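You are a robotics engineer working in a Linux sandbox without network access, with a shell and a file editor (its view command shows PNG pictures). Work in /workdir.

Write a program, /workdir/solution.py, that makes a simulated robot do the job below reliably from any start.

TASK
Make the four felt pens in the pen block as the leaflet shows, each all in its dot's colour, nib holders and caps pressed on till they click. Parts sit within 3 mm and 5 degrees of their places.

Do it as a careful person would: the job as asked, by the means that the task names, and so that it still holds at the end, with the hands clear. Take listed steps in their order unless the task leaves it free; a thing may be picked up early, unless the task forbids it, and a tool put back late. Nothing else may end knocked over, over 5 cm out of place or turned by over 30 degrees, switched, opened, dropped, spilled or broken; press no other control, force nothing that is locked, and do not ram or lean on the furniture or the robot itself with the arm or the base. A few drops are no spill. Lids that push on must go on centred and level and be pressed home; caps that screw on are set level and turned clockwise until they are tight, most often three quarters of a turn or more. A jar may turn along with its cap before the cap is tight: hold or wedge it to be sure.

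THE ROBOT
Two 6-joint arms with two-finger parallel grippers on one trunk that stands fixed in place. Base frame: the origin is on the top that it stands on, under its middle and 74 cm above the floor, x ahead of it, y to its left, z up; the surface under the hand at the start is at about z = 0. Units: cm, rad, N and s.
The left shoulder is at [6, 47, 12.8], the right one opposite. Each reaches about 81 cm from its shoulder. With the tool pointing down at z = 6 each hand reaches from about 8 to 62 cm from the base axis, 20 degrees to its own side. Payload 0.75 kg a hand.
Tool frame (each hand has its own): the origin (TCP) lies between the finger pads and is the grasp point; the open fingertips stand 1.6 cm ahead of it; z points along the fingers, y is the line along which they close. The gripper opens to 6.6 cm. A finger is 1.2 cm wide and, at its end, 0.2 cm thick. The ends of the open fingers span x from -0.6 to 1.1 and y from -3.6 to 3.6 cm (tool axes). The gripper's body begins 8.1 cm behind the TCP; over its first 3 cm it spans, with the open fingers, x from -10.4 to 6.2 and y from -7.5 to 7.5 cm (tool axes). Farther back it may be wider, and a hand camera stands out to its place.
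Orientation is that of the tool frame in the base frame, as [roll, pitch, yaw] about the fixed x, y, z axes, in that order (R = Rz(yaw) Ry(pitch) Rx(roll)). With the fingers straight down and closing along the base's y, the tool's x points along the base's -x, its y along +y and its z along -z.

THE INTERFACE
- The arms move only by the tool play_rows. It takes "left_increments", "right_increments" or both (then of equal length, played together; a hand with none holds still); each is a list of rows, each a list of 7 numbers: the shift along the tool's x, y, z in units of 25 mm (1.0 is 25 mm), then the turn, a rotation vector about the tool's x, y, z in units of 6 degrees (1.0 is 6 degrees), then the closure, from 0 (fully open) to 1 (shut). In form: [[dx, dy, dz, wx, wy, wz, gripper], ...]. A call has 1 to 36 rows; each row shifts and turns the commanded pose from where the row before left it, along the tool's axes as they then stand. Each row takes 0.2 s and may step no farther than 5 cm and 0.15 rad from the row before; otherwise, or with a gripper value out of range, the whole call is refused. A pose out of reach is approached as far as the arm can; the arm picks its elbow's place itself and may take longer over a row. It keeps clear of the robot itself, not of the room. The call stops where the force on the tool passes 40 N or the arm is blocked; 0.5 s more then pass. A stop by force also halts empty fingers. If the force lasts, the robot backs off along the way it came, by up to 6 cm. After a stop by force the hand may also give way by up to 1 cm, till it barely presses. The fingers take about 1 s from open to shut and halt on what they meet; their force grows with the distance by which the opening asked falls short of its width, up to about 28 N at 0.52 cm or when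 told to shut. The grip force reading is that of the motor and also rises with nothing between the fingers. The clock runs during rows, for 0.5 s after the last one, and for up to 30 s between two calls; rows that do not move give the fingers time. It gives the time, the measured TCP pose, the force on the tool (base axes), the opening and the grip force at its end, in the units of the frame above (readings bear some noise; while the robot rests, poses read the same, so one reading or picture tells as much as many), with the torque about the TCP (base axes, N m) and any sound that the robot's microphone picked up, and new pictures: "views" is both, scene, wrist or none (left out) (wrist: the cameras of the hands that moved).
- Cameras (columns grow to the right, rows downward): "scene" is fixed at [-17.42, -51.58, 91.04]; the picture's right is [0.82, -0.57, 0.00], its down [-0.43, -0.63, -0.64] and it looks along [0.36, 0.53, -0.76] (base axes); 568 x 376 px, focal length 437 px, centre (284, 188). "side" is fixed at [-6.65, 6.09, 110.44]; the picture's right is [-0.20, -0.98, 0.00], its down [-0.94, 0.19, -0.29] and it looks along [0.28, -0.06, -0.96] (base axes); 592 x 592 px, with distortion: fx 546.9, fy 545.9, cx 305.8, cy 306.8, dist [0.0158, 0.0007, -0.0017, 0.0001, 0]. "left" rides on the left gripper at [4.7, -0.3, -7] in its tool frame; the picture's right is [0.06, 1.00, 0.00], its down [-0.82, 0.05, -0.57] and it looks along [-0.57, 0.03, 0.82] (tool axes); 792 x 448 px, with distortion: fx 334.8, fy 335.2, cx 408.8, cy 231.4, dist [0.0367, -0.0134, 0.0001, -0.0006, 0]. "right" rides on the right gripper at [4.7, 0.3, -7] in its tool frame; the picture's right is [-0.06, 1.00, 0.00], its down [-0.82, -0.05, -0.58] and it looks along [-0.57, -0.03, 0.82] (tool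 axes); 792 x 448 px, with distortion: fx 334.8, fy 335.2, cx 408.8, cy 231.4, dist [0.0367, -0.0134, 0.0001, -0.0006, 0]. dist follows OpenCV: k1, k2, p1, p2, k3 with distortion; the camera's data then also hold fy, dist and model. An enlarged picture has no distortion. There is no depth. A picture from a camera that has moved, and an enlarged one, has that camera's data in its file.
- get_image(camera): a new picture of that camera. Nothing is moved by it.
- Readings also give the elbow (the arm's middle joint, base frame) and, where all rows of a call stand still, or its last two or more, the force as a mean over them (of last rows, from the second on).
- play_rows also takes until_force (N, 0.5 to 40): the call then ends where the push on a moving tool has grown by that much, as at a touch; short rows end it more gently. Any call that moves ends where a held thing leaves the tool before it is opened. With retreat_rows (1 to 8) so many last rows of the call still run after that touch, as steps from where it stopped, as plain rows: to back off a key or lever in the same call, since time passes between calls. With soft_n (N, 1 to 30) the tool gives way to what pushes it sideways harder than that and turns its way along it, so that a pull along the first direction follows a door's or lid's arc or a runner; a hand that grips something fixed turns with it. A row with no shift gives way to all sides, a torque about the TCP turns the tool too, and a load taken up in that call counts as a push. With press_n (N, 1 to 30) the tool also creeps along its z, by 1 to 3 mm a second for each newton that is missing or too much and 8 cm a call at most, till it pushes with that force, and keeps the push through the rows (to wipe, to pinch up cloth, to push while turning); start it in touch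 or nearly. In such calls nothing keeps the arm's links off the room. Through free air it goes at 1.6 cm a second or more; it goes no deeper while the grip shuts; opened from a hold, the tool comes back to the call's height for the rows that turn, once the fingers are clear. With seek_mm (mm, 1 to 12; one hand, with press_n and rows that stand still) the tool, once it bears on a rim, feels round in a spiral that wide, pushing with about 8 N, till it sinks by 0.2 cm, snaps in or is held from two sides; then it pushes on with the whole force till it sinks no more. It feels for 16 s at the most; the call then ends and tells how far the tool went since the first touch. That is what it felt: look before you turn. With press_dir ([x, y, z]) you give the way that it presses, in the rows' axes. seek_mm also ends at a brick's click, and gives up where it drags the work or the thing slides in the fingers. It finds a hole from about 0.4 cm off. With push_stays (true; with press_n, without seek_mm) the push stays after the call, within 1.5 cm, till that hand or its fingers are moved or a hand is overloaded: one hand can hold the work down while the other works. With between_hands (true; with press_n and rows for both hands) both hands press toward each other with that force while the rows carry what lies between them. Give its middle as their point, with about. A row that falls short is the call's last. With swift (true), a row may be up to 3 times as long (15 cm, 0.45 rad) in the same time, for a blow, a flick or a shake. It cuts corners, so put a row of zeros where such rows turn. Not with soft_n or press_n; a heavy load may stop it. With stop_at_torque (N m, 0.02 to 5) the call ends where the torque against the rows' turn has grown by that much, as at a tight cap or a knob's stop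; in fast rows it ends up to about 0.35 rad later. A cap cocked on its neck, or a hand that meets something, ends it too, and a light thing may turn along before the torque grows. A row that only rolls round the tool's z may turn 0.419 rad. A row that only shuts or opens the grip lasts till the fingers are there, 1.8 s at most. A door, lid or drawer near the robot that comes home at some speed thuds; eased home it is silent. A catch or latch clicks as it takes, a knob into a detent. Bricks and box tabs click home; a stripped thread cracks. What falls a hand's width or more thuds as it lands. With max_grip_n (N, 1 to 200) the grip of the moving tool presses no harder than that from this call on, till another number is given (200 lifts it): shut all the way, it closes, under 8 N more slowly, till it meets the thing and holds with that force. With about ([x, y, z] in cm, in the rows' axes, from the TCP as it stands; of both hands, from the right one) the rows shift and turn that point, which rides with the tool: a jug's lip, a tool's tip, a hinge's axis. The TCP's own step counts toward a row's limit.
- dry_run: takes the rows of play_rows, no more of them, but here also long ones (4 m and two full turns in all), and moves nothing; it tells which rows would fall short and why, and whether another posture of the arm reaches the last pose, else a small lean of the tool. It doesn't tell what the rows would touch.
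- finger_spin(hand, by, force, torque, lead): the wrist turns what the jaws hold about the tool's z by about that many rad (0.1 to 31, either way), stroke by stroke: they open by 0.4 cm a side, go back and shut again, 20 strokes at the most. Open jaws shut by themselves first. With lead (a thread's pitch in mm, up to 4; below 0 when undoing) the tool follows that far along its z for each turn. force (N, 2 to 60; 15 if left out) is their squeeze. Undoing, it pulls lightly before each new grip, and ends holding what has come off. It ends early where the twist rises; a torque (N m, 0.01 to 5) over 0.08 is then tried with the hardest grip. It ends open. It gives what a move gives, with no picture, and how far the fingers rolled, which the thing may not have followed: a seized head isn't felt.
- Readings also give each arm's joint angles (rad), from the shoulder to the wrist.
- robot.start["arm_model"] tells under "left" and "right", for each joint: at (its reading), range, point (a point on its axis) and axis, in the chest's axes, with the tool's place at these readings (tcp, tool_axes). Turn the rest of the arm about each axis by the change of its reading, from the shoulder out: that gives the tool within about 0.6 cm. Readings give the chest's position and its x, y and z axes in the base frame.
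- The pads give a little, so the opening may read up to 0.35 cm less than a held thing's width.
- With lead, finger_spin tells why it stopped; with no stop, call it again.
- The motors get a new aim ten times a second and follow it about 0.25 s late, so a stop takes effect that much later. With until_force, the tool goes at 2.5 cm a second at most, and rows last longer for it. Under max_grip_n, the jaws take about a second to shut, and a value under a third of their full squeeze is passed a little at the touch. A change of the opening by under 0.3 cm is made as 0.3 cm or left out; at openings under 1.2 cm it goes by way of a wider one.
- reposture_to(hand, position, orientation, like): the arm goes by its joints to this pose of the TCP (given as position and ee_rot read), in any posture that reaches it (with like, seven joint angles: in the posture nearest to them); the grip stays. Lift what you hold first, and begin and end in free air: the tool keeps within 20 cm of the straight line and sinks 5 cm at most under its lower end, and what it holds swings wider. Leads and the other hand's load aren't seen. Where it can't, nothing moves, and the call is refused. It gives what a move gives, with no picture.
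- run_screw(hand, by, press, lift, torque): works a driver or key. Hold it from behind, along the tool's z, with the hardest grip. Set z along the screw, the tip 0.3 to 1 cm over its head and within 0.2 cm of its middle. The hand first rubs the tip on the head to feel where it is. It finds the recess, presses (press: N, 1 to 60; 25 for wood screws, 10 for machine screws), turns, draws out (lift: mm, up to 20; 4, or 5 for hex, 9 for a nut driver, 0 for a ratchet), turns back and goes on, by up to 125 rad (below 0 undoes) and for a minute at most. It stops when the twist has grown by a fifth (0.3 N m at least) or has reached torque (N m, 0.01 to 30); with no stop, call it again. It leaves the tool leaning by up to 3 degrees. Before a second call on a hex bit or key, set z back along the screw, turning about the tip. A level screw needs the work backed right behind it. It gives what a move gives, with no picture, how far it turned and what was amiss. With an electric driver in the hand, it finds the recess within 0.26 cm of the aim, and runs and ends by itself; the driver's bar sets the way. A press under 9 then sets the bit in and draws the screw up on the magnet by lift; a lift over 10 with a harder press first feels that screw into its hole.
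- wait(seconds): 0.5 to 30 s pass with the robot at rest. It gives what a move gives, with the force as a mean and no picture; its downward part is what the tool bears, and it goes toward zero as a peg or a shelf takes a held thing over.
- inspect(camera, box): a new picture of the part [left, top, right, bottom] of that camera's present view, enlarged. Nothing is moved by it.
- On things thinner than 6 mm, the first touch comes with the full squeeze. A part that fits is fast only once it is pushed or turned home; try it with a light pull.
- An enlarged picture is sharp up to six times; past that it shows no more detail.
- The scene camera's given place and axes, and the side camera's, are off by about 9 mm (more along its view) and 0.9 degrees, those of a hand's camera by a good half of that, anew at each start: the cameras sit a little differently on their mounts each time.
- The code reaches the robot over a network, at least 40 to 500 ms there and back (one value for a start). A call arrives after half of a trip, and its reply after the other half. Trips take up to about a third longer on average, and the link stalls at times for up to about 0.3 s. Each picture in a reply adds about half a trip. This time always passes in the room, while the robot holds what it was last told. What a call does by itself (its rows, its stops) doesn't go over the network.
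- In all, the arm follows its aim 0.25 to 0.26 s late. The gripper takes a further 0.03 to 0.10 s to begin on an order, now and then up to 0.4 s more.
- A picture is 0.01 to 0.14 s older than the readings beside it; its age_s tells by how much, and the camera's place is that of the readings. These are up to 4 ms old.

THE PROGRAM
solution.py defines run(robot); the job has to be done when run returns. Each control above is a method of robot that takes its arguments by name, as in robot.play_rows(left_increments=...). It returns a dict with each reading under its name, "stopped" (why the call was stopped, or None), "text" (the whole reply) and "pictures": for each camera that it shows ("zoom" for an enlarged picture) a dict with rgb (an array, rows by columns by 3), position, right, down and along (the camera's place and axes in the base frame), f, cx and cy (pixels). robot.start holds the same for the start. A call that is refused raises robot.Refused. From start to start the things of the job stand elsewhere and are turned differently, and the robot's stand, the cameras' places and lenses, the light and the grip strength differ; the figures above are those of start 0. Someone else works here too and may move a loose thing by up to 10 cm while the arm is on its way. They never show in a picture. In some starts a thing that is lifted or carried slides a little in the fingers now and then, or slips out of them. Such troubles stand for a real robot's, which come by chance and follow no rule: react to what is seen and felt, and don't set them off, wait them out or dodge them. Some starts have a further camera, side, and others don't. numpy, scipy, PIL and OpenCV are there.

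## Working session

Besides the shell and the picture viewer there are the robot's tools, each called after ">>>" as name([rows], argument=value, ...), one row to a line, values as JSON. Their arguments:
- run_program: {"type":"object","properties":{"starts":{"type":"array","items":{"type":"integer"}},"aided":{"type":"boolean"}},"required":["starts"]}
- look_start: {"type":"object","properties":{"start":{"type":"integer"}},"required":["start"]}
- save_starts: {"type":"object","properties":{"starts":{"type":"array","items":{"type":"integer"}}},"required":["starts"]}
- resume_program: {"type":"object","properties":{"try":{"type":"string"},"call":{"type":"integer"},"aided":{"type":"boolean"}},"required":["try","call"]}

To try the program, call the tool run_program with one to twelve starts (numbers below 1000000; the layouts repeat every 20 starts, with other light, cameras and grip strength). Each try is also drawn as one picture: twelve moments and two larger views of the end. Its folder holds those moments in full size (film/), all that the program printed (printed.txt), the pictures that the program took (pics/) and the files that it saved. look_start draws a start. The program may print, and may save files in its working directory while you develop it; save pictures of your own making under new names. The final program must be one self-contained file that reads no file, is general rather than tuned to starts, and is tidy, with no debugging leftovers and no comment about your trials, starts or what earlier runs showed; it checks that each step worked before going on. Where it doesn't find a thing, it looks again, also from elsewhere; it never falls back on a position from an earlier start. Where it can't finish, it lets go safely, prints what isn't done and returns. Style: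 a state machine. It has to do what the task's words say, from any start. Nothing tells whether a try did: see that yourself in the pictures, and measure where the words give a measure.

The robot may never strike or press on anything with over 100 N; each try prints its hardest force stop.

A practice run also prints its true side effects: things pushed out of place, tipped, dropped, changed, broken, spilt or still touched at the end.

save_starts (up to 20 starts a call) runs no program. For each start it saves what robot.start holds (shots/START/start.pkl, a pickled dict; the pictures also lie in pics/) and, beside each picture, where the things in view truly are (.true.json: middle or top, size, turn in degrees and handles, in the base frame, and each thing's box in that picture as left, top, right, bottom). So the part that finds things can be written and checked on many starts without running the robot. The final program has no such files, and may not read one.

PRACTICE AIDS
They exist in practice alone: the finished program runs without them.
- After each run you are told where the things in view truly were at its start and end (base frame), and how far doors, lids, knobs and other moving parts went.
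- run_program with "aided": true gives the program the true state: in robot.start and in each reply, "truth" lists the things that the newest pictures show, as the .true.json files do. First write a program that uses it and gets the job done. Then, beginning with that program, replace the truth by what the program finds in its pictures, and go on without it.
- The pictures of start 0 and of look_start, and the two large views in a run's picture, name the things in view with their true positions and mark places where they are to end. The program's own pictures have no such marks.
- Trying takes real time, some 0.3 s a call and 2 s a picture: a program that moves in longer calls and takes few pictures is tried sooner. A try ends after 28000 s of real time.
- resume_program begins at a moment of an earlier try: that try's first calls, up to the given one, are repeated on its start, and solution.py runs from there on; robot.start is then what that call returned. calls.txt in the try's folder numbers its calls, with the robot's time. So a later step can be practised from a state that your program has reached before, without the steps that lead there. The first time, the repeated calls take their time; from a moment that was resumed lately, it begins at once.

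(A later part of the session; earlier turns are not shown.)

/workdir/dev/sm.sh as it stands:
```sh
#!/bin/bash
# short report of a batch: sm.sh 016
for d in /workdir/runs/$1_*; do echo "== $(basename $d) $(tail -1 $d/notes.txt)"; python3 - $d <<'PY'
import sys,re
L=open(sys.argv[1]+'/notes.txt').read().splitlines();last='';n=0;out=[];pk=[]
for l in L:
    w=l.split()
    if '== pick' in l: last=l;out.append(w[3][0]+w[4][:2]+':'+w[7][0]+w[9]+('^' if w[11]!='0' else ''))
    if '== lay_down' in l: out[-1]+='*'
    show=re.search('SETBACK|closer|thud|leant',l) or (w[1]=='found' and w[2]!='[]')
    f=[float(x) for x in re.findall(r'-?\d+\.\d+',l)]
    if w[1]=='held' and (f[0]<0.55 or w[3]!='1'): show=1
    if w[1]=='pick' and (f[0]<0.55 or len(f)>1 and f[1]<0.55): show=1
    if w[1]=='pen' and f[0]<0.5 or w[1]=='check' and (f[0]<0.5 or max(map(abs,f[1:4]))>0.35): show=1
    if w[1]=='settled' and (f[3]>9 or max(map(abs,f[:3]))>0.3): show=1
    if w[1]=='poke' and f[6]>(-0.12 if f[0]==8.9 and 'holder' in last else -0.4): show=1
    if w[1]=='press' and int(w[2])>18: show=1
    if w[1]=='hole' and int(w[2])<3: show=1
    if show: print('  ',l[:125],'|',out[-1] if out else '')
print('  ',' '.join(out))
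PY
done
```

>>> run_program(starts=[40,41,42,43,44,45,46,47,48,49,52,53])

```text
start 40: the program ran to its end; ended at 1091 s after 542 calls; force stops 0; side effects: none; picture: runs/020_start40/film.png
truly, at the start (base frame, cm): red pen barrel middle [30.2, 34.3, 5.3], turned -82.0 degrees; red ink core middle [22.6, 38.3, 5.7], turned -82.0 degrees; yellow pen barrel middle [28.8, 44.2, 5.3], turned -82.0 degrees; yellow ink core middle [23.9, 28.4, 5.7], turned -82.0 degrees; green pen barrel middle [30.9, 29.4, 5.3], turned -82.0 degrees; green ink core middle [21.9, 43.3, 5.7], turned -82.0 degrees; blue pen barrel middle [29.5, 39.3, 5.3], turned -82.0 degrees; blue ink core middle [23.3, 33.4, 5.7], turned -82.0 degrees; red nib holder middle [35.1, -10.6, 0.9], turned 151.0 degrees; red jumbo cap middle [15.3, -13.4, 1.1], turned 97.0 degrees; yellow nib holder middle [23.8, -22.9, 1.6], turned 100.0 degrees; yellow jumbo cap middle [32.6, -33.9, 1.8], turned 0.0 degrees; green nib holder middle [23.5, -30.5, 3.1], turned -90.0 degrees; green jumbo cap middle [30.5, -25.5, 2.8], turned -90.0 degrees; blue nib holder middle [33.6, 10.3, 0.8], turned 147.0 degrees; blue jumbo cap middle [37.6, -18.1, 1.1], turned 57.0 degrees
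truly, at the end (base frame, cm): red pen barrel middle [27.4, 11.7, 5.5], turned 166.0 degrees; red ink core middle [27.5, 11.7, 6.3], turned -44.0 degrees; yellow pen barrel middle [27.4, 7.0, 5.5], turned -154.0 degrees; yellow ink core middle [27.4, 6.9, 6.3], turned -148.0 degrees; green pen barrel middle [27.4, 2.1, 5.5], turned -123.0 degrees; green ink core middle [27.4, 2.1, 6.3], turned 138.0 degrees; blue pen barrel middle [27.4, -2.7, 5.5], turned -153.0 degrees; blue ink core middle [27.4, -2.7, 6.3], turned -4.0 degrees; red nib holder middle [27.4, 11.7, 11.3], turned 57.0 degrees; red jumbo cap middle [27.4, 11.7, 12.6], turned -100.0 degrees; yellow nib holder middle [27.4, 6.9, 11.3], turned 104.0 degrees; yellow jumbo cap middle [27.4, 6.9, 12.6], turned -105.0 degrees; green nib holder middle [27.4, 2.1, 11.3], turned 169.0 degrees; green jumbo cap middle [27.4, 2.1, 12.6], turned 170.0 degrees; blue nib holder middle [27.4, -2.7, 11.3], turned -35.0 degrees; blue jumbo cap middle [27.4, -2.7, 12.6], turned -39.0 degrees
All four pens are made.

start 41: the program ran to its end; ended at 1037 s after 540 calls; force stops 0; side effects: none; picture: runs/020_start41/film.png
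truly, at the start (base frame, cm): red pen barrel middle [30.7, 30.0, 5.3], turned -86.0 degrees; red ink core middle [23.3, 34.5, 5.7], turned -86.0 degrees; yellow pen barrel middle [29.9, 40.0, 5.3], turned -86.0 degrees; yellow ink core middle [24.1, 24.5, 5.7], turned -86.0 degrees; green pen barrel middle [31.0, 25.1, 5.3], turned -86.0 degrees; green ink core middle [22.9, 39.5, 5.7], turned -86.0 degrees; blue pen barrel middle [30.3, 35.0, 5.3], turned -86.0 degrees; blue ink core middle [23.7, 29.5, 5.7], turned -86.0 degrees; red nib holder middle [25.7, -20.6, 0.8], turned -68.0 degrees; red jumbo cap middle [29.1, -23.3, 1.8], turned -90.0 degrees; yellow nib holder middle [24.8, -30.1, 3.1], turned -91.0 degrees; yellow jumbo cap middle [31.8, -35.2, 2.8], turned -91.0 degrees; green nib holder middle [24.8, -35.1, 3.1], turned -91.0 degrees; green jumbo cap middle [31.5, -27.2, 1.8], turned 39.0 degrees; blue nib holder middle [36.2, -44.7, 0.8], turned 16.0 degrees; blue jumbo cap middle [27.7, -42.9, 1.8], turned 111.0 degrees
truly, at the end (base frame, cm): red pen barrel middle [27.4, 6.7, 5.5], turned -156.0 degrees; red ink core middle [27.4, 6.7, 6.3], turned 118.0 degrees; yellow pen barrel middle [27.4, 1.9, 5.5], turned 3.0 degrees; yellow ink core middle [27.4, 1.9, 6.3], turned 8.0 degrees; green pen barrel middle [27.4, -2.8, 5.5], turned 66.0 degrees; green ink core middle [27.4, -2.9, 6.3], turned -24.0 degrees; blue pen barrel middle [27.4, -7.7, 5.5], turned 66.0 degrees; blue ink core middle [27.4, -7.7, 6.3], turned 98.0 degrees; red nib holder middle [27.4, 6.7, 11.3], turned 70.0 degrees; red jumbo cap middle [27.4, 6.7, 12.6], turned -60.0 degrees; yellow nib holder middle [27.4, 1.9, 11.3], turned 158.0 degrees; yellow jumbo cap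 middle [27.4, 1.9, 12.6], turned 178.0 degrees; green nib holder middle [27.4, -2.8, 11.3], turned 171.0 degrees; green jumbo cap middle [27.4, -2.9, 12.6], turned -105.0 degrees; blue nib holder middle [27.4, -7.7, 11.2], turned -25.0 degrees; blue jumbo cap middle [27.4, -7.7, 12.6], turned -52.0 degrees
All four pens are made.

start 42: the program ran to its end; ended at 960 s after 521 calls; force stops 0; side effects: none; picture: runs/020_start42/film.png
truly, at the start (base frame, cm): red pen barrel middle [29.9, 28.5, 5.3], turned -91.0 degrees; red ink core middle [23.0, 33.6, 5.7], turned -91.0 degrees; yellow pen barrel middle [30.0, 38.5, 5.3], turned -91.0 degrees; yellow ink core middle [22.8, 23.6, 5.7], turned -91.0 degrees; green pen barrel middle [29.8, 23.5, 5.3], turned -91.0 degrees; green ink core middle [23.0, 38.6, 5.7], turned -91.0 degrees; blue pen barrel middle [30.0, 33.5, 5.3], turned -91.0 degrees; blue ink core middle [22.9, 28.6, 5.7], turned -91.0 degrees; red nib holder middle [17.0, -20.2, 0.8], turned -5.0 degrees; red jumbo cap middle [40.8, -41.2, 1.1], turned 64.0 degrees; yellow nib holder middle [23.5, -30.5, 3.1], turned -90.0 degrees; yellow jumbo cap middle [30.5, -35.5, 2.8], turned -90.0 degrees; green nib holder middle [26.3, -37.8, 1.6], turned 76.0 degrees; green jumbo cap middle [30.5, -30.5, 2.8], turned -90.0 degrees; blue nib holder middle [30.0, -42.3, 1.6], turned -156.0 degrees; blue jumbo cap middle [37.2, -16.6, 1.1], turned 55.0 degrees
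truly, at the end (base frame, cm): red pen barrel middle [27.4, 6.7, 5.5], turned 21.0 degrees; red ink core middle [27.4, 6.7, 6.3], turned -44.0 degrees; yellow pen barrel middle [27.4, 1.9, 5.5], turned -2.0 degrees; yellow ink core middle [27.5, 1.9, 6.3], turned -43.0 degrees; green pen barrel middle [27.5, -2.9, 5.5], turned 75.0 degrees; green ink core middle [27.4, -2.8, 6.3], turned -35.0 degrees; blue pen barrel middle [27.4, -7.6, 5.5], turned 75.0 degrees; blue ink core middle [27.4, -7.7, 6.3], turned 75.0 degrees; red nib holder middle [27.4, 6.7, 11.3], turned 26.0 degrees; red jumbo cap middle [27.4, 6.7, 12.6], turned -92.0 degrees; yellow nib holder middle [27.4, 1.9, 11.3], turned 150.0 degrees; yellow jumbo cap middle [27.4, 1.9, 12.6], turned 130.0 degrees; green nib holder middle [27.5, -2.9, 11.2], turned -15.0 degrees; green jumbo cap middle [27.5, -2.9, 12.6], turned 140.0 degrees; blue nib holder middle [27.4, -7.6, 11.3], turned -56.0 degrees; blue jumbo cap middle [27.4, -7.7, 12.6], turned -55.0 degrees
All four pens are made.

start 43: the program ran to its end; ended at 910 s after 514 calls; force stops 0; side effects: none; picture: runs/020_start43/film.png
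truly, at the start (base frame, cm): red pen barrel middle [29.7, 35.5, 5.3], turned -83.0 degrees; red ink core middle [22.1, 39.6, 5.7], turned -83.0 degrees; yellow pen barrel middle [28.5, 45.4, 5.3], turned -83.0 degrees; yellow ink core middle [23.3, 29.7, 5.7], turned -83.0 degrees; green pen barrel middle [30.3, 30.5, 5.3], turned -83.0 degrees; green ink core middle [21.6, 44.6, 5.7], turned -83.0 degrees; blue pen barrel middle [29.1, 40.5, 5.3], turned -83.0 degrees; blue ink core middle [22.7, 34.7, 5.7], turned -83.0 degrees; red nib holder middle [28.9, -40.3, 0.8], turned -56.0 degrees; red jumbo cap middle [33.7, -10.5, 1.1], turned 155.0 degrees; yellow nib holder middle [23.5, -25.5, 3.1], turned -90.0 degrees; yellow jumbo cap middle [30.5, -30.5, 2.8], turned -90.0 degrees; green nib holder middle [23.5, -30.5, 3.1], turned -90.0 degrees; green jumbo cap middle [27.2, -24.8, 1.9], turned 159.0 degrees; blue nib holder middle [37.8, -17.8, 0.9], turned -135.0 degrees; blue jumbo cap middle [41.1, -36.3, 1.1], turned -17.0 degrees
truly, at the end (base frame, cm): red pen barrel middle [27.4, 11.8, 5.5], turned 10.0 degrees; red ink core middle [27.3, 11.7, 6.3], turned -19.0 degrees; yellow pen barrel middle [27.4, 6.9, 5.5], turned -13.0 degrees; yellow ink core middle [27.4, 6.9, 6.3], turned 126.0 degrees; green pen barrel middle [27.4, 2.1, 5.5], turned 46.0 degrees; green ink core middle [27.4, 2.1, 6.3], turned -24.0 degrees; blue pen barrel middle [27.5, -2.6, 5.5], turned 130.0 degrees; blue ink core middle [27.4, -2.6, 6.3], turned -21.0 degrees; red nib holder middle [27.4, 11.7, 11.3], turned 95.0 degrees; red jumbo cap middle [27.4, 11.7, 12.6], turned -60.0 degrees; yellow nib holder middle [27.4, 6.9, 11.3], turned -180.0 degrees; yellow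 jumbo cap middle [27.4, 6.9, 12.6], turned 150.0 degrees; green nib holder middle [27.4, 2.1, 11.2], turned 160.0 degrees; green jumbo cap middle [27.4, 2.1, 12.6], turned -74.0 degrees; blue nib holder middle [27.5, -2.7, 11.3], turned -20.0 degrees; blue jumbo cap middle [27.5, -2.7, 12.6], turned -119.0 degrees
All four pens are made.

start 44: the program ran to its end; ended at 1122 s after 539 calls; force stops 0; side effects: none; picture: runs/020_start44/film.png
truly, at the start (base frame, cm): red pen barrel middle [33.9, 33.5, 5.3], turned -91.0 degrees; red ink core middle [27.0, 38.6, 5.7], turned -91.0 degrees; yellow pen barrel middle [34.0, 43.5, 5.3], turned -91.0 degrees; yellow ink core middle [26.8, 28.6, 5.7], turned -91.0 degrees; green pen barrel middle [33.8, 28.5, 5.3], turned -91.0 degrees; green ink core middle [27.0, 43.6, 5.7], turned -91.0 degrees; blue pen barrel middle [34.0, 38.5, 5.3], turned -91.0 degrees; blue ink core middle [26.9, 33.6, 5.7], turned -91.0 degrees; red nib holder middle [40.5, -13.2, 0.8], turned 1.0 degrees; red jumbo cap middle [37.1, -37.9, 1.8], turned 51.0 degrees; yellow nib holder middle [29.6, -33.0, 1.6], turned -46.0 degrees; yellow jumbo cap middle [36.4, -30.2, 2.8], turned -83.0 degrees; green nib holder middle [32.2, -22.3, 1.6], turned 56.0 degrees; green jumbo cap middle [35.8, -25.3, 2.8], turned -83.0 degrees; blue nib holder middle [27.9, -41.4, 0.8], turned -35.0 degrees; blue jumbo cap middle [41.0, -8.6, 1.1], turned -3.0 degrees
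truly, at the end (base frame, cm): red pen barrel middle [32.4, 11.7, 5.5], turned -3.0 degrees; red ink core middle [32.4, 11.7, 6.3], turned -34.0 degrees; yellow pen barrel middle [32.5, 6.9, 5.5], turned -17.0 degrees; yellow ink core middle [32.4, 7.0, 6.3], turned 5.0 degrees; green pen barrel middle [32.4, 2.1, 5.5], turned 39.0 degrees; green ink core middle [32.5, 2.1, 6.3], turned -15.0 degrees; blue pen barrel middle [32.4, -2.6, 5.5], turned 105.0 degrees; blue ink core middle [32.4, -2.6, 6.3], turned 106.0 degrees; red nib holder middle [32.4, 11.7, 11.3], turned 64.0 degrees; red jumbo cap middle [32.4, 11.7, 12.6], turned -69.0 degrees; yellow nib holder middle [32.5, 6.9, 11.3], turned -74.0 degrees; yellow jumbo cap middle [32.5, 6.9, 12.6], turned 176.0 degrees; green nib holder middle [32.4, 2.1, 11.3], turned -105.0 degrees; green jumbo cap middle [32.4, 2.1, 12.6], turned 146.0 degrees; blue nib holder middle [32.4, -2.6, 11.3], turned -16.0 degrees; blue jumbo cap middle [32.4, -2.6, 12.6], turned -60.0 degrees
All four pens are made.

start 45: the program ran to its end; ended at 863 s after 507 calls; force stops 0; side effects: none; picture: runs/020_start45/film.png
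truly, at the start (base frame, cm): red pen barrel middle [34.5, 18.3, 5.3], turned -90.0 degrees; red ink core middle [27.4, 23.2, 5.7], turned -90.0 degrees; yellow pen barrel middle [34.4, 28.3, 5.3], turned -90.0 degrees; yellow ink core middle [27.5, 13.2, 5.7], turned -90.0 degrees; green pen barrel middle [34.5, 13.3, 5.3], turned -90.0 degrees; green ink core middle [27.4, 28.2, 5.7], turned -90.0 degrees; blue pen barrel middle [34.4, 23.3, 5.3], turned -90.0 degrees; blue ink core middle [27.5, 18.2, 5.7], turned -90.0 degrees; red nib holder middle [33.0, -34.1, 1.6], turned 88.0 degrees; red jumbo cap middle [21.6, -38.7, 1.1], turned -168.0 degrees; yellow nib holder middle [28.2, -42.0, 3.1], turned -101.0 degrees; yellow jumbo cap middle [34.1, -48.3, 2.8], turned -101.0 degrees; green nib holder middle [27.3, -46.9, 3.1], turned -101.0 degrees; green jumbo cap middle [35.1, -43.4, 2.8], turned -101.0 degrees; blue nib holder middle [39.8, -29.8, 0.8], turned -73.0 degrees; blue jumbo cap middle [19.0, -28.0, 1.1], turned 106.0 degrees
truly, at the end (base frame, cm): red pen barrel middle [32.4, -3.2, 5.5], turned -104.0 degrees; red ink core middle [32.5, -3.2, 6.3], turned 115.0 degrees; yellow pen barrel middle [32.5, -8.1, 5.5], turned 105.0 degrees; yellow ink core middle [32.4, -8.1, 6.3], turned -105.0 degrees; green pen barrel middle [32.4, -12.9, 5.5], turned 134.0 degrees; green ink core middle [32.4, -12.9, 6.3], turned 13.0 degrees; blue pen barrel middle [32.4, -17.7, 5.5], turned 9.0 degrees; blue ink core middle [32.4, -17.7, 6.3], turned -50.0 degrees; red nib holder middle [32.4, -3.2, 11.3], turned -88.0 degrees; red jumbo cap middle [32.4, -3.2, 12.6], turned 111.0 degrees; yellow nib holder middle [32.4, -8.1, 11.3], turned 78.0 degrees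; yellow jumbo cap middle [32.4, -8.1, 12.6], turned 169.0 degrees; green nib holder middle [32.4, -12.9, 11.3], turned 150.0 degrees; green jumbo cap middle [32.4, -12.9, 12.6], turned 139.0 degrees; blue nib holder middle [32.4, -17.7, 11.3], turned -64.0 degrees; blue jumbo cap middle [32.4, -17.7, 12.6], turned -71.0 degrees
All four pens are made.

start 46: the program ran to its end; ended at 1088 s after 522 calls; force stops 0; side effects: none; picture: runs/020_start46/film.png
truly, at the start (base frame, cm): red pen barrel middle [28.5, 29.4, 5.3], turned -92.0 degrees; red ink core middle [21.7, 34.7, 5.7], turned -92.0 degrees; yellow pen barrel middle [28.9, 39.4, 5.3], turned -92.0 degrees; yellow ink core middle [21.3, 24.7, 5.7], turned -92.0 degrees; green pen barrel middle [28.3, 24.4, 5.3], turned -92.0 degrees; green ink core middle [21.9, 39.7, 5.7], turned -92.0 degrees; blue pen barrel middle [28.7, 34.4, 5.3], turned -92.0 degrees; blue ink core middle [21.5, 29.7, 5.7], turned -92.0 degrees; red nib holder middle [31.5, -49.5, 0.9], turned 161.0 degrees; red jumbo cap middle [28.8, -14.5, 1.1], turned -55.0 degrees; yellow nib holder middle [23.1, -29.1, 3.1], turned -86.0 degrees; yellow jumbo cap middle [31.5, -31.3, 1.8], turned -18.0 degrees; green nib holder middle [23.4, -34.1, 3.1], turned -86.0 degrees; green jumbo cap middle [32.0, -26.7, 1.8], turned -10.0 degrees; blue nib holder middle [33.8, -40.3, 1.6], turned -157.0 degrees; blue jumbo cap middle [44.3, -23.7, 1.1], turned 80.0 degrees
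truly, at the end (base frame, cm): red pen barrel middle [27.4, 6.7, 5.5], turned 24.0 degrees; red ink core middle [27.3, 6.7, 6.3], turned 23.0 degrees; yellow pen barrel middle [27.5, 2.0, 5.5], turned -166.0 degrees; yellow ink core middle [27.5, 2.0, 6.3], turned 132.0 degrees; green pen barrel middle [27.4, -2.8, 5.5], turned 74.0 degrees; green ink core middle [27.4, -2.8, 6.3], turned -35.0 degrees; blue pen barrel middle [27.4, -7.7, 5.5], turned 58.0 degrees; blue ink core middle [27.4, -7.6, 6.3], turned -3.0 degrees; red nib holder middle [27.4, 6.7, 11.3], turned 81.0 degrees; red jumbo cap middle [27.4, 6.7, 12.6], turned 177.0 degrees; yellow nib holder middle [27.5, 2.0, 11.3], turned 124.0 degrees; yellow jumbo cap middle [27.5, 2.0, 12.6], turned -107.0 degrees; green nib holder middle [27.4, -2.8, 11.3], turned 124.0 degrees; green jumbo cap middle [27.4, -2.8, 12.6], turned -104.0 degrees; blue nib holder middle [27.4, -7.7, 11.3], turned -20.0 degrees; blue jumbo cap middle [27.4, -7.7, 12.6], turned -52.0 degrees
All four pens are made.

start 47: the program ran to its end; ended at 1016 s after 581 calls; force stops 0; side effects: none; picture: runs/020_start47/film.png
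truly, at the start (base frame, cm): red pen barrel middle [35.2, 34.9, 5.3], turned -93.0 degrees; red ink core middle [28.5, 40.3, 5.7], turned -93.0 degrees; yellow pen barrel middle [35.8, 44.9, 5.3], turned -93.0 degrees; yellow ink core middle [28.0, 30.3, 5.7], turned -93.0 degrees; green pen barrel middle [35.0, 29.9, 5.3], turned -93.0 degrees; green ink core middle [28.8, 45.3, 5.7], turned -93.0 degrees; blue pen barrel middle [35.5, 39.9, 5.3], turned -93.0 degrees; blue ink core middle [28.2, 35.3, 5.7], turned -93.0 degrees; red nib holder middle [45.1, -41.1, 0.9], turned -88.0 degrees; red jumbo cap middle [24.4, -35.1, 1.8], turned 84.0 degrees; yellow nib holder middle [29.6, -29.1, 1.6], turned -119.0 degrees; yellow jumbo cap middle [34.7, -31.7, 2.8], turned -83.0 degrees; green nib holder middle [27.8, -32.6, 3.1], turned -83.0 degrees; green jumbo cap middle [34.1, -26.7, 2.8], turned -83.0 degrees; blue nib holder middle [33.8, -42.1, 1.0], turned -26.0 degrees; blue jumbo cap middle [28.4, -14.5, 1.1], turned 3.0 degrees
truly, at the end (base frame, cm): red pen barrel middle [32.4, 11.7, 5.5], turned -4.0 degrees; red ink core middle [32.4, 11.7, 6.3], turned -68.0 degrees; yellow pen barrel middle [32.4, 6.9, 5.5], turned -19.0 degrees; yellow ink core middle [32.5, 6.9, 6.3], turned 12.0 degrees; green pen barrel middle [32.5, 2.1, 5.5], turned 45.0 degrees; green ink core middle [32.4, 2.1, 6.3], turned -158.0 degrees; blue pen barrel middle [32.4, -2.6, 5.5], turned 105.0 degrees; blue ink core middle [32.4, -2.6, 6.3], turned 107.0 degrees; red nib holder middle [32.4, 11.6, 11.3], turned -47.0 degrees; red jumbo cap middle [32.4, 11.5, 12.7], turned -106.0 degrees; yellow nib holder middle [32.4, 7.0, 11.3], turned -98.0 degrees; yellow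 jumbo cap middle [32.3, 7.0, 12.7], turned 177.0 degrees; green nib holder middle [32.5, 2.1, 11.3], turned 145.0 degrees; green jumbo cap middle [32.5, 2.1, 12.6], turned 136.0 degrees; blue nib holder middle [32.4, -2.6, 11.3], turned -43.0 degrees; blue jumbo cap middle [32.4, -2.6, 12.6], turned -61.0 degrees
Setback: the red holder did not click.
All four pens are made.

start 48: the program ran to its end; ended at 1047 s after 534 calls; force stops 0; side effects: none; picture: runs/020_start48/film.png
truly, at the start (base frame, cm): red pen barrel middle [35.6, 35.0, 5.3], turned -92.0 degrees; red ink core middle [28.8, 40.2, 5.7], turned -92.0 degrees; yellow pen barrel middle [36.0, 45.0, 5.3], turned -92.0 degrees; yellow ink core middle [28.4, 30.2, 5.7], turned -92.0 degrees; green pen barrel middle [35.4, 30.0, 5.3], turned -92.0 degrees; green ink core middle [29.0, 45.2, 5.7], turned -92.0 degrees; blue pen barrel middle [35.8, 40.0, 5.3], turned -92.0 degrees; blue ink core middle [28.6, 35.2, 5.7], turned -92.0 degrees; red nib holder middle [26.2, -40.8, 1.0], turned -158.0 degrees; red jumbo cap middle [38.1, -12.5, 1.1], turned 75.0 degrees; yellow nib holder middle [27.1, -23.8, 1.6], turned -86.0 degrees; yellow jumbo cap middle [31.4, -24.1, 1.8], turned 86.0 degrees; green nib holder middle [30.7, -31.3, 1.6], turned 178.0 degrees; green jumbo cap middle [37.2, -31.1, 1.8], turned -20.0 degrees; blue nib holder middle [44.8, -12.6, 0.8], turned -89.0 degrees; blue jumbo cap middle [28.1, -10.3, 1.1], turned 118.0 degrees
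truly, at the end (base frame, cm): red pen barrel middle [32.4, 11.7, 5.5], turned -3.0 degrees; red ink core middle [32.4, 11.6, 6.3], turned -27.0 degrees; yellow pen barrel middle [32.4, 7.0, 5.5], turned -23.0 degrees; yellow ink core middle [32.4, 6.9, 6.3], turned 8.0 degrees; green pen barrel middle [32.4, 2.2, 5.5], turned 40.0 degrees; green ink core middle [32.4, 2.1, 6.3], turned -140.0 degrees; blue pen barrel middle [32.4, -2.6, 5.5], turned 106.0 degrees; blue ink core middle [32.4, -2.6, 6.3], turned 103.0 degrees; red nib holder middle [32.4, 11.7, 11.3], turned -113.0 degrees; red jumbo cap middle [32.4, 11.7, 12.6], turned 5.0 degrees; yellow nib holder middle [32.4, 7.0, 11.3], turned -76.0 degrees; yellow jumbo cap middle [32.4, 7.0, 12.6], turned 138.0 degrees; green nib holder middle [32.4, 2.2, 11.3], turned -105.0 degrees; green jumbo cap middle [32.4, 2.1, 12.6], turned -75.0 degrees; blue nib holder middle [32.4, -2.6, 11.3], turned -76.0 degrees; blue jumbo cap middle [32.4, -2.6, 12.6], turned -50.0 degrees
Setback: the yellow cap is not where it was.
All four pens are made.

start 49: the program ran to its end; ended at 1087 s after 568 calls; force stops 0; side effects: none; picture: runs/020_start49/film.png
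truly, at the start (base frame, cm): red pen barrel middle [36.0, 34.6, 5.3], turned -69.0 degrees; red ink core middle [27.6, 36.7, 5.7], turned -69.0 degrees; yellow pen barrel middle [32.4, 43.9, 5.3], turned -69.0 degrees; yellow ink core middle [31.2, 27.4, 5.7], turned -69.0 degrees; green pen barrel middle [37.8, 29.9, 5.3], turned -69.0 degrees; green ink core middle [25.8, 41.4, 5.7], turned -69.0 degrees; blue pen barrel middle [34.2, 39.2, 5.3], turned -69.0 degrees; blue ink core middle [29.4, 32.0, 5.7], turned -69.0 degrees; red nib holder middle [33.5, -10.8, 0.8], turned -170.0 degrees; red jumbo cap middle [57.7, -40.3, 1.1], turned -93.0 degrees; yellow nib holder middle [31.6, -28.6, 1.6], turned 169.0 degrees; yellow jumbo cap middle [36.4, -33.6, 2.8], turned -87.0 degrees; green nib holder middle [26.8, -30.5, 1.6], turned -172.0 degrees; green jumbo cap middle [36.1, -28.6, 2.8], turned -87.0 degrees; blue nib holder middle [23.3, -42.1, 0.8], turned 140.0 degrees; blue jumbo cap middle [41.2, -4.6, 1.1], turned 40.0 degrees
truly, at the end (base frame, cm): red pen barrel middle [32.4, 11.7, 5.5], turned 75.0 degrees; red ink core middle [32.4, 11.7, 6.3], turned -74.0 degrees; yellow pen barrel middle [32.5, 6.9, 5.5], turned 165.0 degrees; yellow ink core middle [32.5, 6.9, 6.3], turned -81.0 degrees; green pen barrel middle [32.4, 2.1, 5.5], turned -86.0 degrees; green ink core middle [32.4, 2.1, 6.3], turned -7.0 degrees; blue pen barrel middle [32.4, -2.6, 5.5], turned 88.0 degrees; blue ink core middle [32.3, -2.7, 6.3], turned 29.0 degrees; red nib holder middle [32.4, 11.7, 11.3], turned -48.0 degrees; red jumbo cap middle [32.4, 11.7, 12.6], turned -75.0 degrees; yellow nib holder middle [32.5, 6.9, 11.3], turned -67.0 degrees; yellow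 jumbo cap middle [32.5, 6.9, 12.6], turned -177.0 degrees; green nib holder middle [32.4, 2.1, 11.3], turned -106.0 degrees; green jumbo cap middle [32.4, 2.1, 12.6], turned 142.0 degrees; blue nib holder middle [32.4, -2.6, 11.3], turned 25.0 degrees; blue jumbo cap middle [32.4, -2.7, 12.6], turned -52.0 degrees
Setback: the red cap is not where it was.
All four pens are made.

start 52: the program ran to its end; ended at 1097 s after 570 calls; force stops 1, the hardest at 40 N; side effects: none; picture: runs/020_start52/film.png
truly, at the start (base frame, cm): red pen barrel middle [29.2, 19.5, 5.3], turned -91.0 degrees; red ink core middle [22.3, 24.7, 5.7], turned -91.0 degrees; yellow pen barrel middle [29.4, 29.5, 5.3], turned -91.0 degrees; yellow ink core middle [22.1, 14.7, 5.7], turned -91.0 degrees; green pen barrel middle [29.1, 14.5, 5.3], turned -91.0 degrees; green ink core middle [22.4, 29.7, 5.7], turned -91.0 degrees; blue pen barrel middle [29.3, 24.5, 5.3], turned -91.0 degrees; blue ink core middle [22.2, 19.7, 5.7], turned -91.0 degrees; red nib holder middle [34.9, -55.7, 0.9], turned -170.0 degrees; red jumbo cap middle [40.1, -16.1, 1.1], turned 104.0 degrees; yellow nib holder middle [23.5, -40.5, 3.1], turned -90.0 degrees; yellow jumbo cap middle [28.3, -47.7, 1.9], turned 163.0 degrees; green nib holder middle [23.5, -45.5, 3.1], turned -90.0 degrees; green jumbo cap middle [30.5, -40.5, 2.8], turned -90.0 degrees; blue nib holder middle [22.3, -61.0, 0.9], turned -98.0 degrees; blue jumbo cap middle [37.8, -27.6, 1.1], turned 15.0 degrees
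truly, at the end (base frame, cm): red pen barrel middle [27.4, -3.3, 5.5], turned -30.0 degrees; red ink core middle [27.4, -3.2, 6.3], turned 0.0 degrees; yellow pen barrel middle [27.4, -8.0, 5.5], turned 75.0 degrees; yellow ink core middle [27.4, -8.0, 6.3], turned -9.0 degrees; green pen barrel middle [27.4, -12.9, 5.5], turned 100.0 degrees; green ink core middle [27.5, -12.9, 6.3], turned -61.0 degrees; blue pen barrel middle [27.4, -17.6, 5.5], turned 9.0 degrees; blue ink core middle [27.4, -17.6, 6.3], turned -51.0 degrees; red nib holder middle [27.4, -3.3, 11.3], turned -35.0 degrees; red jumbo cap middle [27.4, -3.3, 12.6], turned -40.0 degrees; yellow nib holder middle [27.4, -8.1, 11.3], turned 150.0 degrees; yellow jumbo cap middle [27.4, -8.1, 12.6], turned -156.0 degrees; green nib holder middle [27.4, -12.9, 11.3], turned -180.0 degrees; green jumbo cap middle [27.4, -12.9, 12.6], turned 161.0 degrees; blue nib holder middle [27.4, -17.6, 11.3], turned -22.0 degrees; blue jumbo cap middle [27.4, -17.6, 12.6], turned -40.0 degrees
Setback: the yellow cap is not where it was.
Setback: the right arm stopped: stopped in row 5 (right hand): the force on the tool passed its limit at 40 N (the readings are from after the stop); the commanded pose is now the measured one.
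All four pens are made.

start 53: the program ran to its end; ended at 1052 s after 544 calls; force stops 0; side effects: none; picture: runs/020_start53/film.png
truly, at the start (base frame, cm): red pen barrel middle [31.0, 29.2, 5.3], turned -82.0 degrees; red ink core middle [23.3, 33.1, 5.7], turned -82.0 degrees; yellow pen barrel middle [29.5, 39.1, 5.3], turned -82.0 degrees; yellow ink core middle [24.8, 23.2, 5.7], turned -82.0 degrees; green pen barrel middle [31.7, 24.2, 5.3], turned -82.0 degrees; green ink core middle [22.6, 38.0, 5.7], turned -82.0 degrees; blue pen barrel middle [30.3, 34.1, 5.3], turned -82.0 degrees; blue ink core middle [24.1, 28.2, 5.7], turned -82.0 degrees; red nib holder middle [28.7, -14.8, 0.8], turned -178.0 degrees; red jumbo cap middle [13.0, -13.4, 1.1], turned 36.0 degrees; yellow nib holder middle [25.0, -31.8, 3.1], turned -87.0 degrees; yellow jumbo cap middle [32.2, -36.5, 2.8], turned -87.0 degrees; green nib holder middle [25.3, -36.8, 3.1], turned -87.0 degrees; green jumbo cap middle [32.0, -31.5, 2.8], turned -87.0 degrees; blue nib holder middle [12.2, -22.3, 0.9], turned 62.0 degrees; blue jumbo cap middle [10.3, -19.8, 1.1], turned 59.0 degrees
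truly, at the end (base frame, cm): red pen barrel middle [27.4, 6.8, 5.5], turned -151.0 degrees; red ink core middle [27.4, 6.8, 6.3], turned 120.0 degrees; yellow pen barrel middle [27.4, 1.9, 5.5], turned -162.0 degrees; yellow ink core middle [27.4, 1.8, 6.3], turned 138.0 degrees; green pen barrel middle [27.4, -2.9, 5.5], turned 58.0 degrees; green ink core middle [27.4, -2.9, 6.3], turned -28.0 degrees; blue pen barrel middle [27.3, -7.6, 5.5], turned 75.0 degrees; blue ink core middle [27.3, -7.6, 6.3], turned -15.0 degrees; red nib holder middle [27.4, 6.7, 11.3], turned 23.0 degrees; red jumbo cap middle [27.4, 6.7, 12.6], turned 113.0 degrees; yellow nib holder middle [27.4, 1.8, 11.3], turned 144.0 degrees; yellow jumbo cap middle [27.4, 1.8, 12.6], turned -167.0 degrees; green nib holder middle [27.4, -2.9, 11.3], turned 142.0 degrees; green jumbo cap middle [27.4, -2.9, 12.6], turned 142.0 degrees; blue nib holder middle [27.3, -7.6, 11.3], turned -28.0 degrees; blue jumbo cap middle [27.3, -7.6, 12.6], turned -15.0 degrees
All four pens are made.
```

```bash
cd /workdir/dev; ./sm.sh 020
```

```text
== 020_start40 v129 cpu 130.21
   v81 pick 0.51 0.64 [-0.00  0.13  0.14] [-0.01  0.00  1.00] | gho:r15^
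   bba:l0 gba:l0 yba:l0 rba:l0 bco:l15 gco:l0 yco:l0 rco:l0 rho:l65^ gho:r15^ bho:l120* bho:r65^ yho:r105* yho:l65^ rca:r35^ yca:r45^ gca:r15^ bca:r65^
== 020_start41 v127 cpu 108.34
   v36 poke 3.00 [ 0.03 -0.01  0.49] [ 0.15 -0.27 -0.10] 11.40 | gba:l0
   v115 settled [0.10 0.18 0.56] 3.50 | rca:r45^
   bba:l15 gba:l0 yba:l0 rba:l0 bco:l25 gco:l15 yco:l0 rco:l0 yho:r15^ gho:r15^ bho:r55^ rho:r105^* rho:l55^ yca:r15^ gca:r45^ rca:r45^ bca:r78^
== 020_start42 v126 cpu 95.61
   bba:l15 gba:l0 yba:l0 rba:l0 bco:l25 gco:l15 yco:l0 rco:l0 yho:r0 gho:r45^ bho:r55^ rho:r105* rho:l45^ rca:r35^ yca:r15^ gca:r15^ bca:r65^
== 020_start43 v126 cpu 100.33
   bba:l0 gba:l0 yba:l0 rba:l0 bco:l15 gco:l0 yco:l0 rco:l0 yho:r15^ gho:r15^ bho:r55^ rho:r105* rho:l55^ rca:r55^ yca:r15^ gca:r65^ bca:r35^
== 020_start44 v129 cpu 112.48
   v69 settled [-0.31  0.11 -0.14] 1.10 | rco:l0
   bba:l15 gba:l0 yba:l0 rba:l0 bco:l15 gco:l15 yco:l0 rco:l0 gho:r78^ bho:r55^ rho:r105* rho:l45^ yho:r90* yho:r45^ rca:r35^ yca:r25^ gca:r15^ bca:r65^
== 020_start45 v126 cpu 89.73
   v30 poke 3.00 [0.02 0.07 0.42] [ 0.06 -0.17 -0.24] 2.90 | bba:l45
   v54 poke 8.90 [-0.01 -0.07  0.44] [-0.04  0.18 -0.19] 10.80 | bco:r65^
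   v55 poke 8.90 [ 0.04 -0.07  0.46] [ 0.09  0.18 -0.17] 11.10 | bco:r65^
   v56 poke 8.90 [0.18 0.03 0.49] [ 0.23  0.17 -0.17] 10.20 | bco:r65^
   bba:l45 gba:l35 yba:l25 rba:l15 bco:r65^ gco:l35 yco:l25 rco:l15 rho:r35^ yho:r0 gho:r15^ bho:r55^ rca:r45^ yca:r15^ gca:r15^ bca:r78^
== 020_start46 v127 cpu 106.40
   v99 poke 8.90 [ 0.04 -0.04  0.45] [ 0.03 -0.34  0.02] 11.70 | rho:l45^
   v125 check 0.49 [ 0.01  0.02 -0.17] [-0.01  0.01  1.00] | bca:r35^
   bba:l15 gba:l0 yba:l0 rba:l0 bco:l25 gco:l15 yco:l0 rco:l15 yho:r0 gho:r15^ bho:r55^ rho:r90* rho:l45^ rca:r35^ yca:r35^ gca:r45^ bca:r35^
== 020_start47 v137 cpu 91.19
   v78 press 22 [-0.02 -0.04  0.18] 24.60 0 | rho:r55
   v78 press 26 [-0.02  0.09  0.13] 29.40 0 | rho:r55
   v78 press 30 [-0.04 -0.04  0.11] 31.60 0 | rho:r55
   v78 SETBACK the red holder did not click | rho:r55
   v95 pick 0.79 0.51 [ 0.20  0.10 -0.15] [-0.06 -0.03  1.00] | gho:r15^
   v102 held 0.75 4 [-0.53  0.05  0.17  0.03  0.17] | yho:r65^
   v104 press 22 [ 0.01  0.10 -0.03] 24.70 0 | yho:r65^
   v104 press 26 [ 0.05  0.11 -0.04] 28.40 0 | yho:r65^
   v104 press 30 [-0.10  0.10 -0.06] 33.90 1 | yho:r65^
   bba:l15 gba:l0 yba:l0 rba:l0 bco:l15 gco:l15 yco:l0 rco:l0 rho:r55 rho:l15^ gho:r15^ yho:r65^ bho:r55^ rca:r35^ yca:r25^ gca:r15^ bca:r65^
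== 020_start48 v136 cpu 107.19
   v99 settled [ 0.24 -0.38  0.55] 3.70 | rca:l35^
   v104 pick 0.05 0.13 | yca:r45^
   v104 SETBACK the yellow cap is not where it was | yca:r45^
   v124 held 0.72 4 [-1.16  0.02  0.28  0.00  0.32] | gca:r45^
   bba:l15 gba:l0 yba:l0 rba:l0 bco:l15 gco:l15 yco:l0 rco:l0 rho:r45^ yho:r55^ gho:r55^ bho:r65^ rca:l35^ yca:r45^ yca:r55^ gca:r45^ bca:r45^
== 020_start49 v141 cpu 102.55
   v84 poke 8.90 [-0.03  0.04  0.45] [0.10 0.18 0.02] 6.60 | yho:r55^
   v102 pick 0.00 0.03 | rca:r55^
   v102 SETBACK the red cap is not where it was | rca:r55^
   v120 press 22 [ 0.00  0.23 -0.09] 18.60 0 | rca:r35^
   v120 press 26 [-0.08  0.00 -0.30] 17.50 1 | rca:r35^
   bba:l15 gba:l0 yba:l0 rba:l0 bco:l15 gco:l15 yco:l0 rco:l0 rho:r45^ yho:r55^ gho:r55^ bho:r105^* bho:r45^ rca:r55^ rca:r35^ yca:r25^ gca:r15^ bca:r78^
== 020_start52 v150 cpu 101.57
   v36 poke 3.00 [-0.04  0.03  0.47] [ 0.01 -0.08 -0.34] 1.40 | gba:l25
   v54 poke 8.90 [0.01 0.01 0.45] [ 0.18  0.30 -0.18] 8.30 | bco:r65^
   v79 poke 8.90 [0.06 0.01 0.38] [-0.01  0.25 -0.06] 9.40 | rho:r55^
   v106 pick 0.16 0.17 | yca:r55^
   v106 SETBACK the yellow cap is not where it was | yca:r55^
   v131 SETBACK the right arm stopped: stopped in row 5 (right hand): the force on the tool passed its limit at 40 N (the readin | bca:r35^
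   bba:l35 gba:l25 yba:l15 rba:l15 bco:r65^ gco:l65^ yco:l25 rco:l15 rho:r55^ yho:r15^ gho:r15^ bho:r65^ rca:r65^ yca:r55^ yca:r65^ gca:r15^ bca:r35^ bca:r45^
== 020_start53 v132 cpu 152.08
   bba:l15 gba:l0 yba:l0 rba:l0 bco:l25 gco:l15 yco:l0 rco:l0 yho:r15^ gho:r15^ rho:r105^* rho:l45^ bho:r105* bho:r45^ yca:r15^ gca:r15^ rca:r105* rca:l35^ bca:r78^
```

```bash
cd /workdir/dev; sed -n '/v12[89]\|v13[0-9]/p' ../runs/020_start52/notes.txt | cut -c1-260; echo; sed -n '/^v7[3-9]\|^v8[0-9]\|^v9[0-4]\|^v10[0-5]/p' ../runs/020_start47/notes.txt | cut -c1-160; python3 ov.py 020_start52 128,129,130,131,132,133 0.7 3
```

```text
v128 held 0.71 1 [ 0.01 -0.01 -0.01 -0.00 -0.01]
v128 poke 12.58 [0.02 0.01 0.46] [ 0.12 -0.01 -0.83] 1.50
v128 seat [ 0.09 -0.01  0.01] 2.70 0
v128 heard: snap
v128 press 6 [ 0.07  0.08 -0.12] 10.60 1
v129 check 0.73 [ 0.02 -0.05 -0.21] [-0.03  0.01  1.00]
v129 ways [2.7]
v129 == pick blue cap cpu 91 right lean 35 roll 3 h 2.3
v131 pick 0.71 0.79 [0.14 0.14 0.11] [-0.96 -0.27  0.06]
v131 SETBACK the right arm stopped: stopped in row 5 (right hand): the force on the tool passed its limit at 40 N (the readings are from after the stop); the commanded pose is now the measured one
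v131 == recover blue cap cpu 92 
v131 == survey  cpu 92 

v73 check 0.78 [-0.02  0.01 -0.08] [0.00 0.01 1.00]
v73 ways [6.2]
v73 == pick red holder cpu 50 right lean 55 roll 0 h 1.1
v75 pick 0.93 0.61 [0.05 0.04 0.11] [ 0.92 -0.34 -0.20]
v75 settled [-0.04 -0.01  0.03] -2.90
v75 lookouts [ 1.15 -2.77  0.00] 0.84 [ 5.54 -2.30  0.00] 0.69
v76 held 0.64 1 [ 0.02  0.02 -0.01  0.01 -0.00]
v77 held 0.63 1 [ 0.03 -0.00 -0.00  0.00  0.00]
v77 pen 0.80 [-0.14  0.02 -0.01] [-0.00 -0.01  1.00]
v78 held 0.61 1 [-0.03 -0.00  0.00  0.00  0.01]
v78 poke 10.15 [-0.03  0.04  0.39] [-0.02 -0.06 -0.82] 1.70
v78 poke 8.90 [-0.01 -0.07  0.41] [ 0.04  0.10 -0.19] 5.30
v78 seat [0.06 0.10 0.62] 4.30 0
v78 press 6 [0.04 0.05 0.50] 8.00 0
v78 press 10 [0.05 0.03 0.31] 16.10 0
v78 press 14 [0.06 0.03 0.29] 14.70 0
v78 press 18 [0.12 0.02 0.24] 19.40 0
v78 press 22 [-0.02 -0.04  0.18] 24.60 0
v78 press 26 [-0.02  0.09  0.13] 29.40 0
v78 press 30 [-0.04 -0.04  0.11] 31.60 0
v78 SETBACK the red holder did not click
v78 == recover red holder cpu 52 
v78 == survey  cpu 52 
v89 review red core 0.27 [0.42 0.08 0.13]
v89 review red holder 0.83 [ 0.04 -0.03  0.17]
v89 review yellow core 0.88 [0.05 0.00 0.07]
v89 review green core 0.87 [-0.15  0.12  0.09]
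v89 review blue core 0.84 [-0.19  0.14  0.09]
v89 review red holder 0.83 [ 0.04 -0.03  0.17]
v89 found [] [31.79 37.76 -0.06] [ 30.79 -29.99   0.12] [47.54  9.51 -0.20] (np.float64(73.75), np.float64(-63.5))
v89 ways [1.5]
v89 == pick red holder cpu 59 left lean 15 roll 3 h 1.1
v91 pick 0.63 0.67 [ 0.05  0.05 -0.03] [ 0.02 -0.01  1.00]
v91 pen 0.87 [-0.02  0.05 -0.01] [-0.01  0.01  1.00]
v91 settled [-0.03  0.06 -0.01] 2.10
v92 held 0.69 1 [-0.02 -0.01  0.03 -0.01  0.00]
v92 poke 8.90 [0.06 0.00 0.58] [ 0.05  0.03 -0.64] 6.40
v92 seat [0.05 0.00 0.16] 3.60 0
v92 heard: snap
v92 press 6 [ 0.13 -0.10  0.01] 8.60 1
v93 check 0.78 [ 0.02 -0.02  0.04] [-0.01  0.02  1.00]
v93 ways [13.7, 1.4]
v93 == pick green holder cpu 62 right lean 15 roll 3 h 1.1
v101 pick 0.74 0.74 [-0.00  0.01 -0.01] [ 0.42 -0.88 -0.19]
v101 settled [-0.04 -0.03 -0.00] 7.50
v101 lookouts [-7.42 -7.42  2.50] 0.24 [ 9.19 -9.19  2.50] 0.16
v102 held 0.75 4 [-0.53  0.05  0.17  0.03  0.17]
v103 held 0.75 1 [-0.01 -0.00 -0.01  0.00  0.01]
v103 pen 0.73 [-0.02 -0.00 -0.07] [ 0.00 -0.02  1.00]
v104 held 0.76 1 [ 0.00 -0.01  0.00 -0.00 -0.00]
v104 poke 10.15 [-0.02 -0.04  0.44] [ 0.03  0.05 -0.59] 1.80
v104 poke 8.90 [0.01 0.04 0.51] [ 0.01  0.10 -0.16] 3.60
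v104 seat [0.02 0.09 0.56] 4.60 0
v104 press 6 [-0.05  0.04  0.39] 8.80 0
v104 press 10 [0.07 0.11 0.27] 13.70 0
v104 press 14 [-0.09  0.06 -0.01] 16.70 0
v104 press 18 [-0.03  0.11 -0.01] 22.10 0
v104 press 22 [ 0.01  0.10 -0.03] 24.70 0
v104 press 26 [ 0.05  0.11 -0.04] 28.40 0
v104 heard: snap
v104 press 30 [-0.10  0.10 -0.06] 33.90 1
v105 check 0.76 [-0.08  0.00  0.06] [-0.03 -0.01  1.00]
v105 ways [2.9]
v105 == pick blue holder cpu 70 right lean 55 roll 3 h 1.1
```

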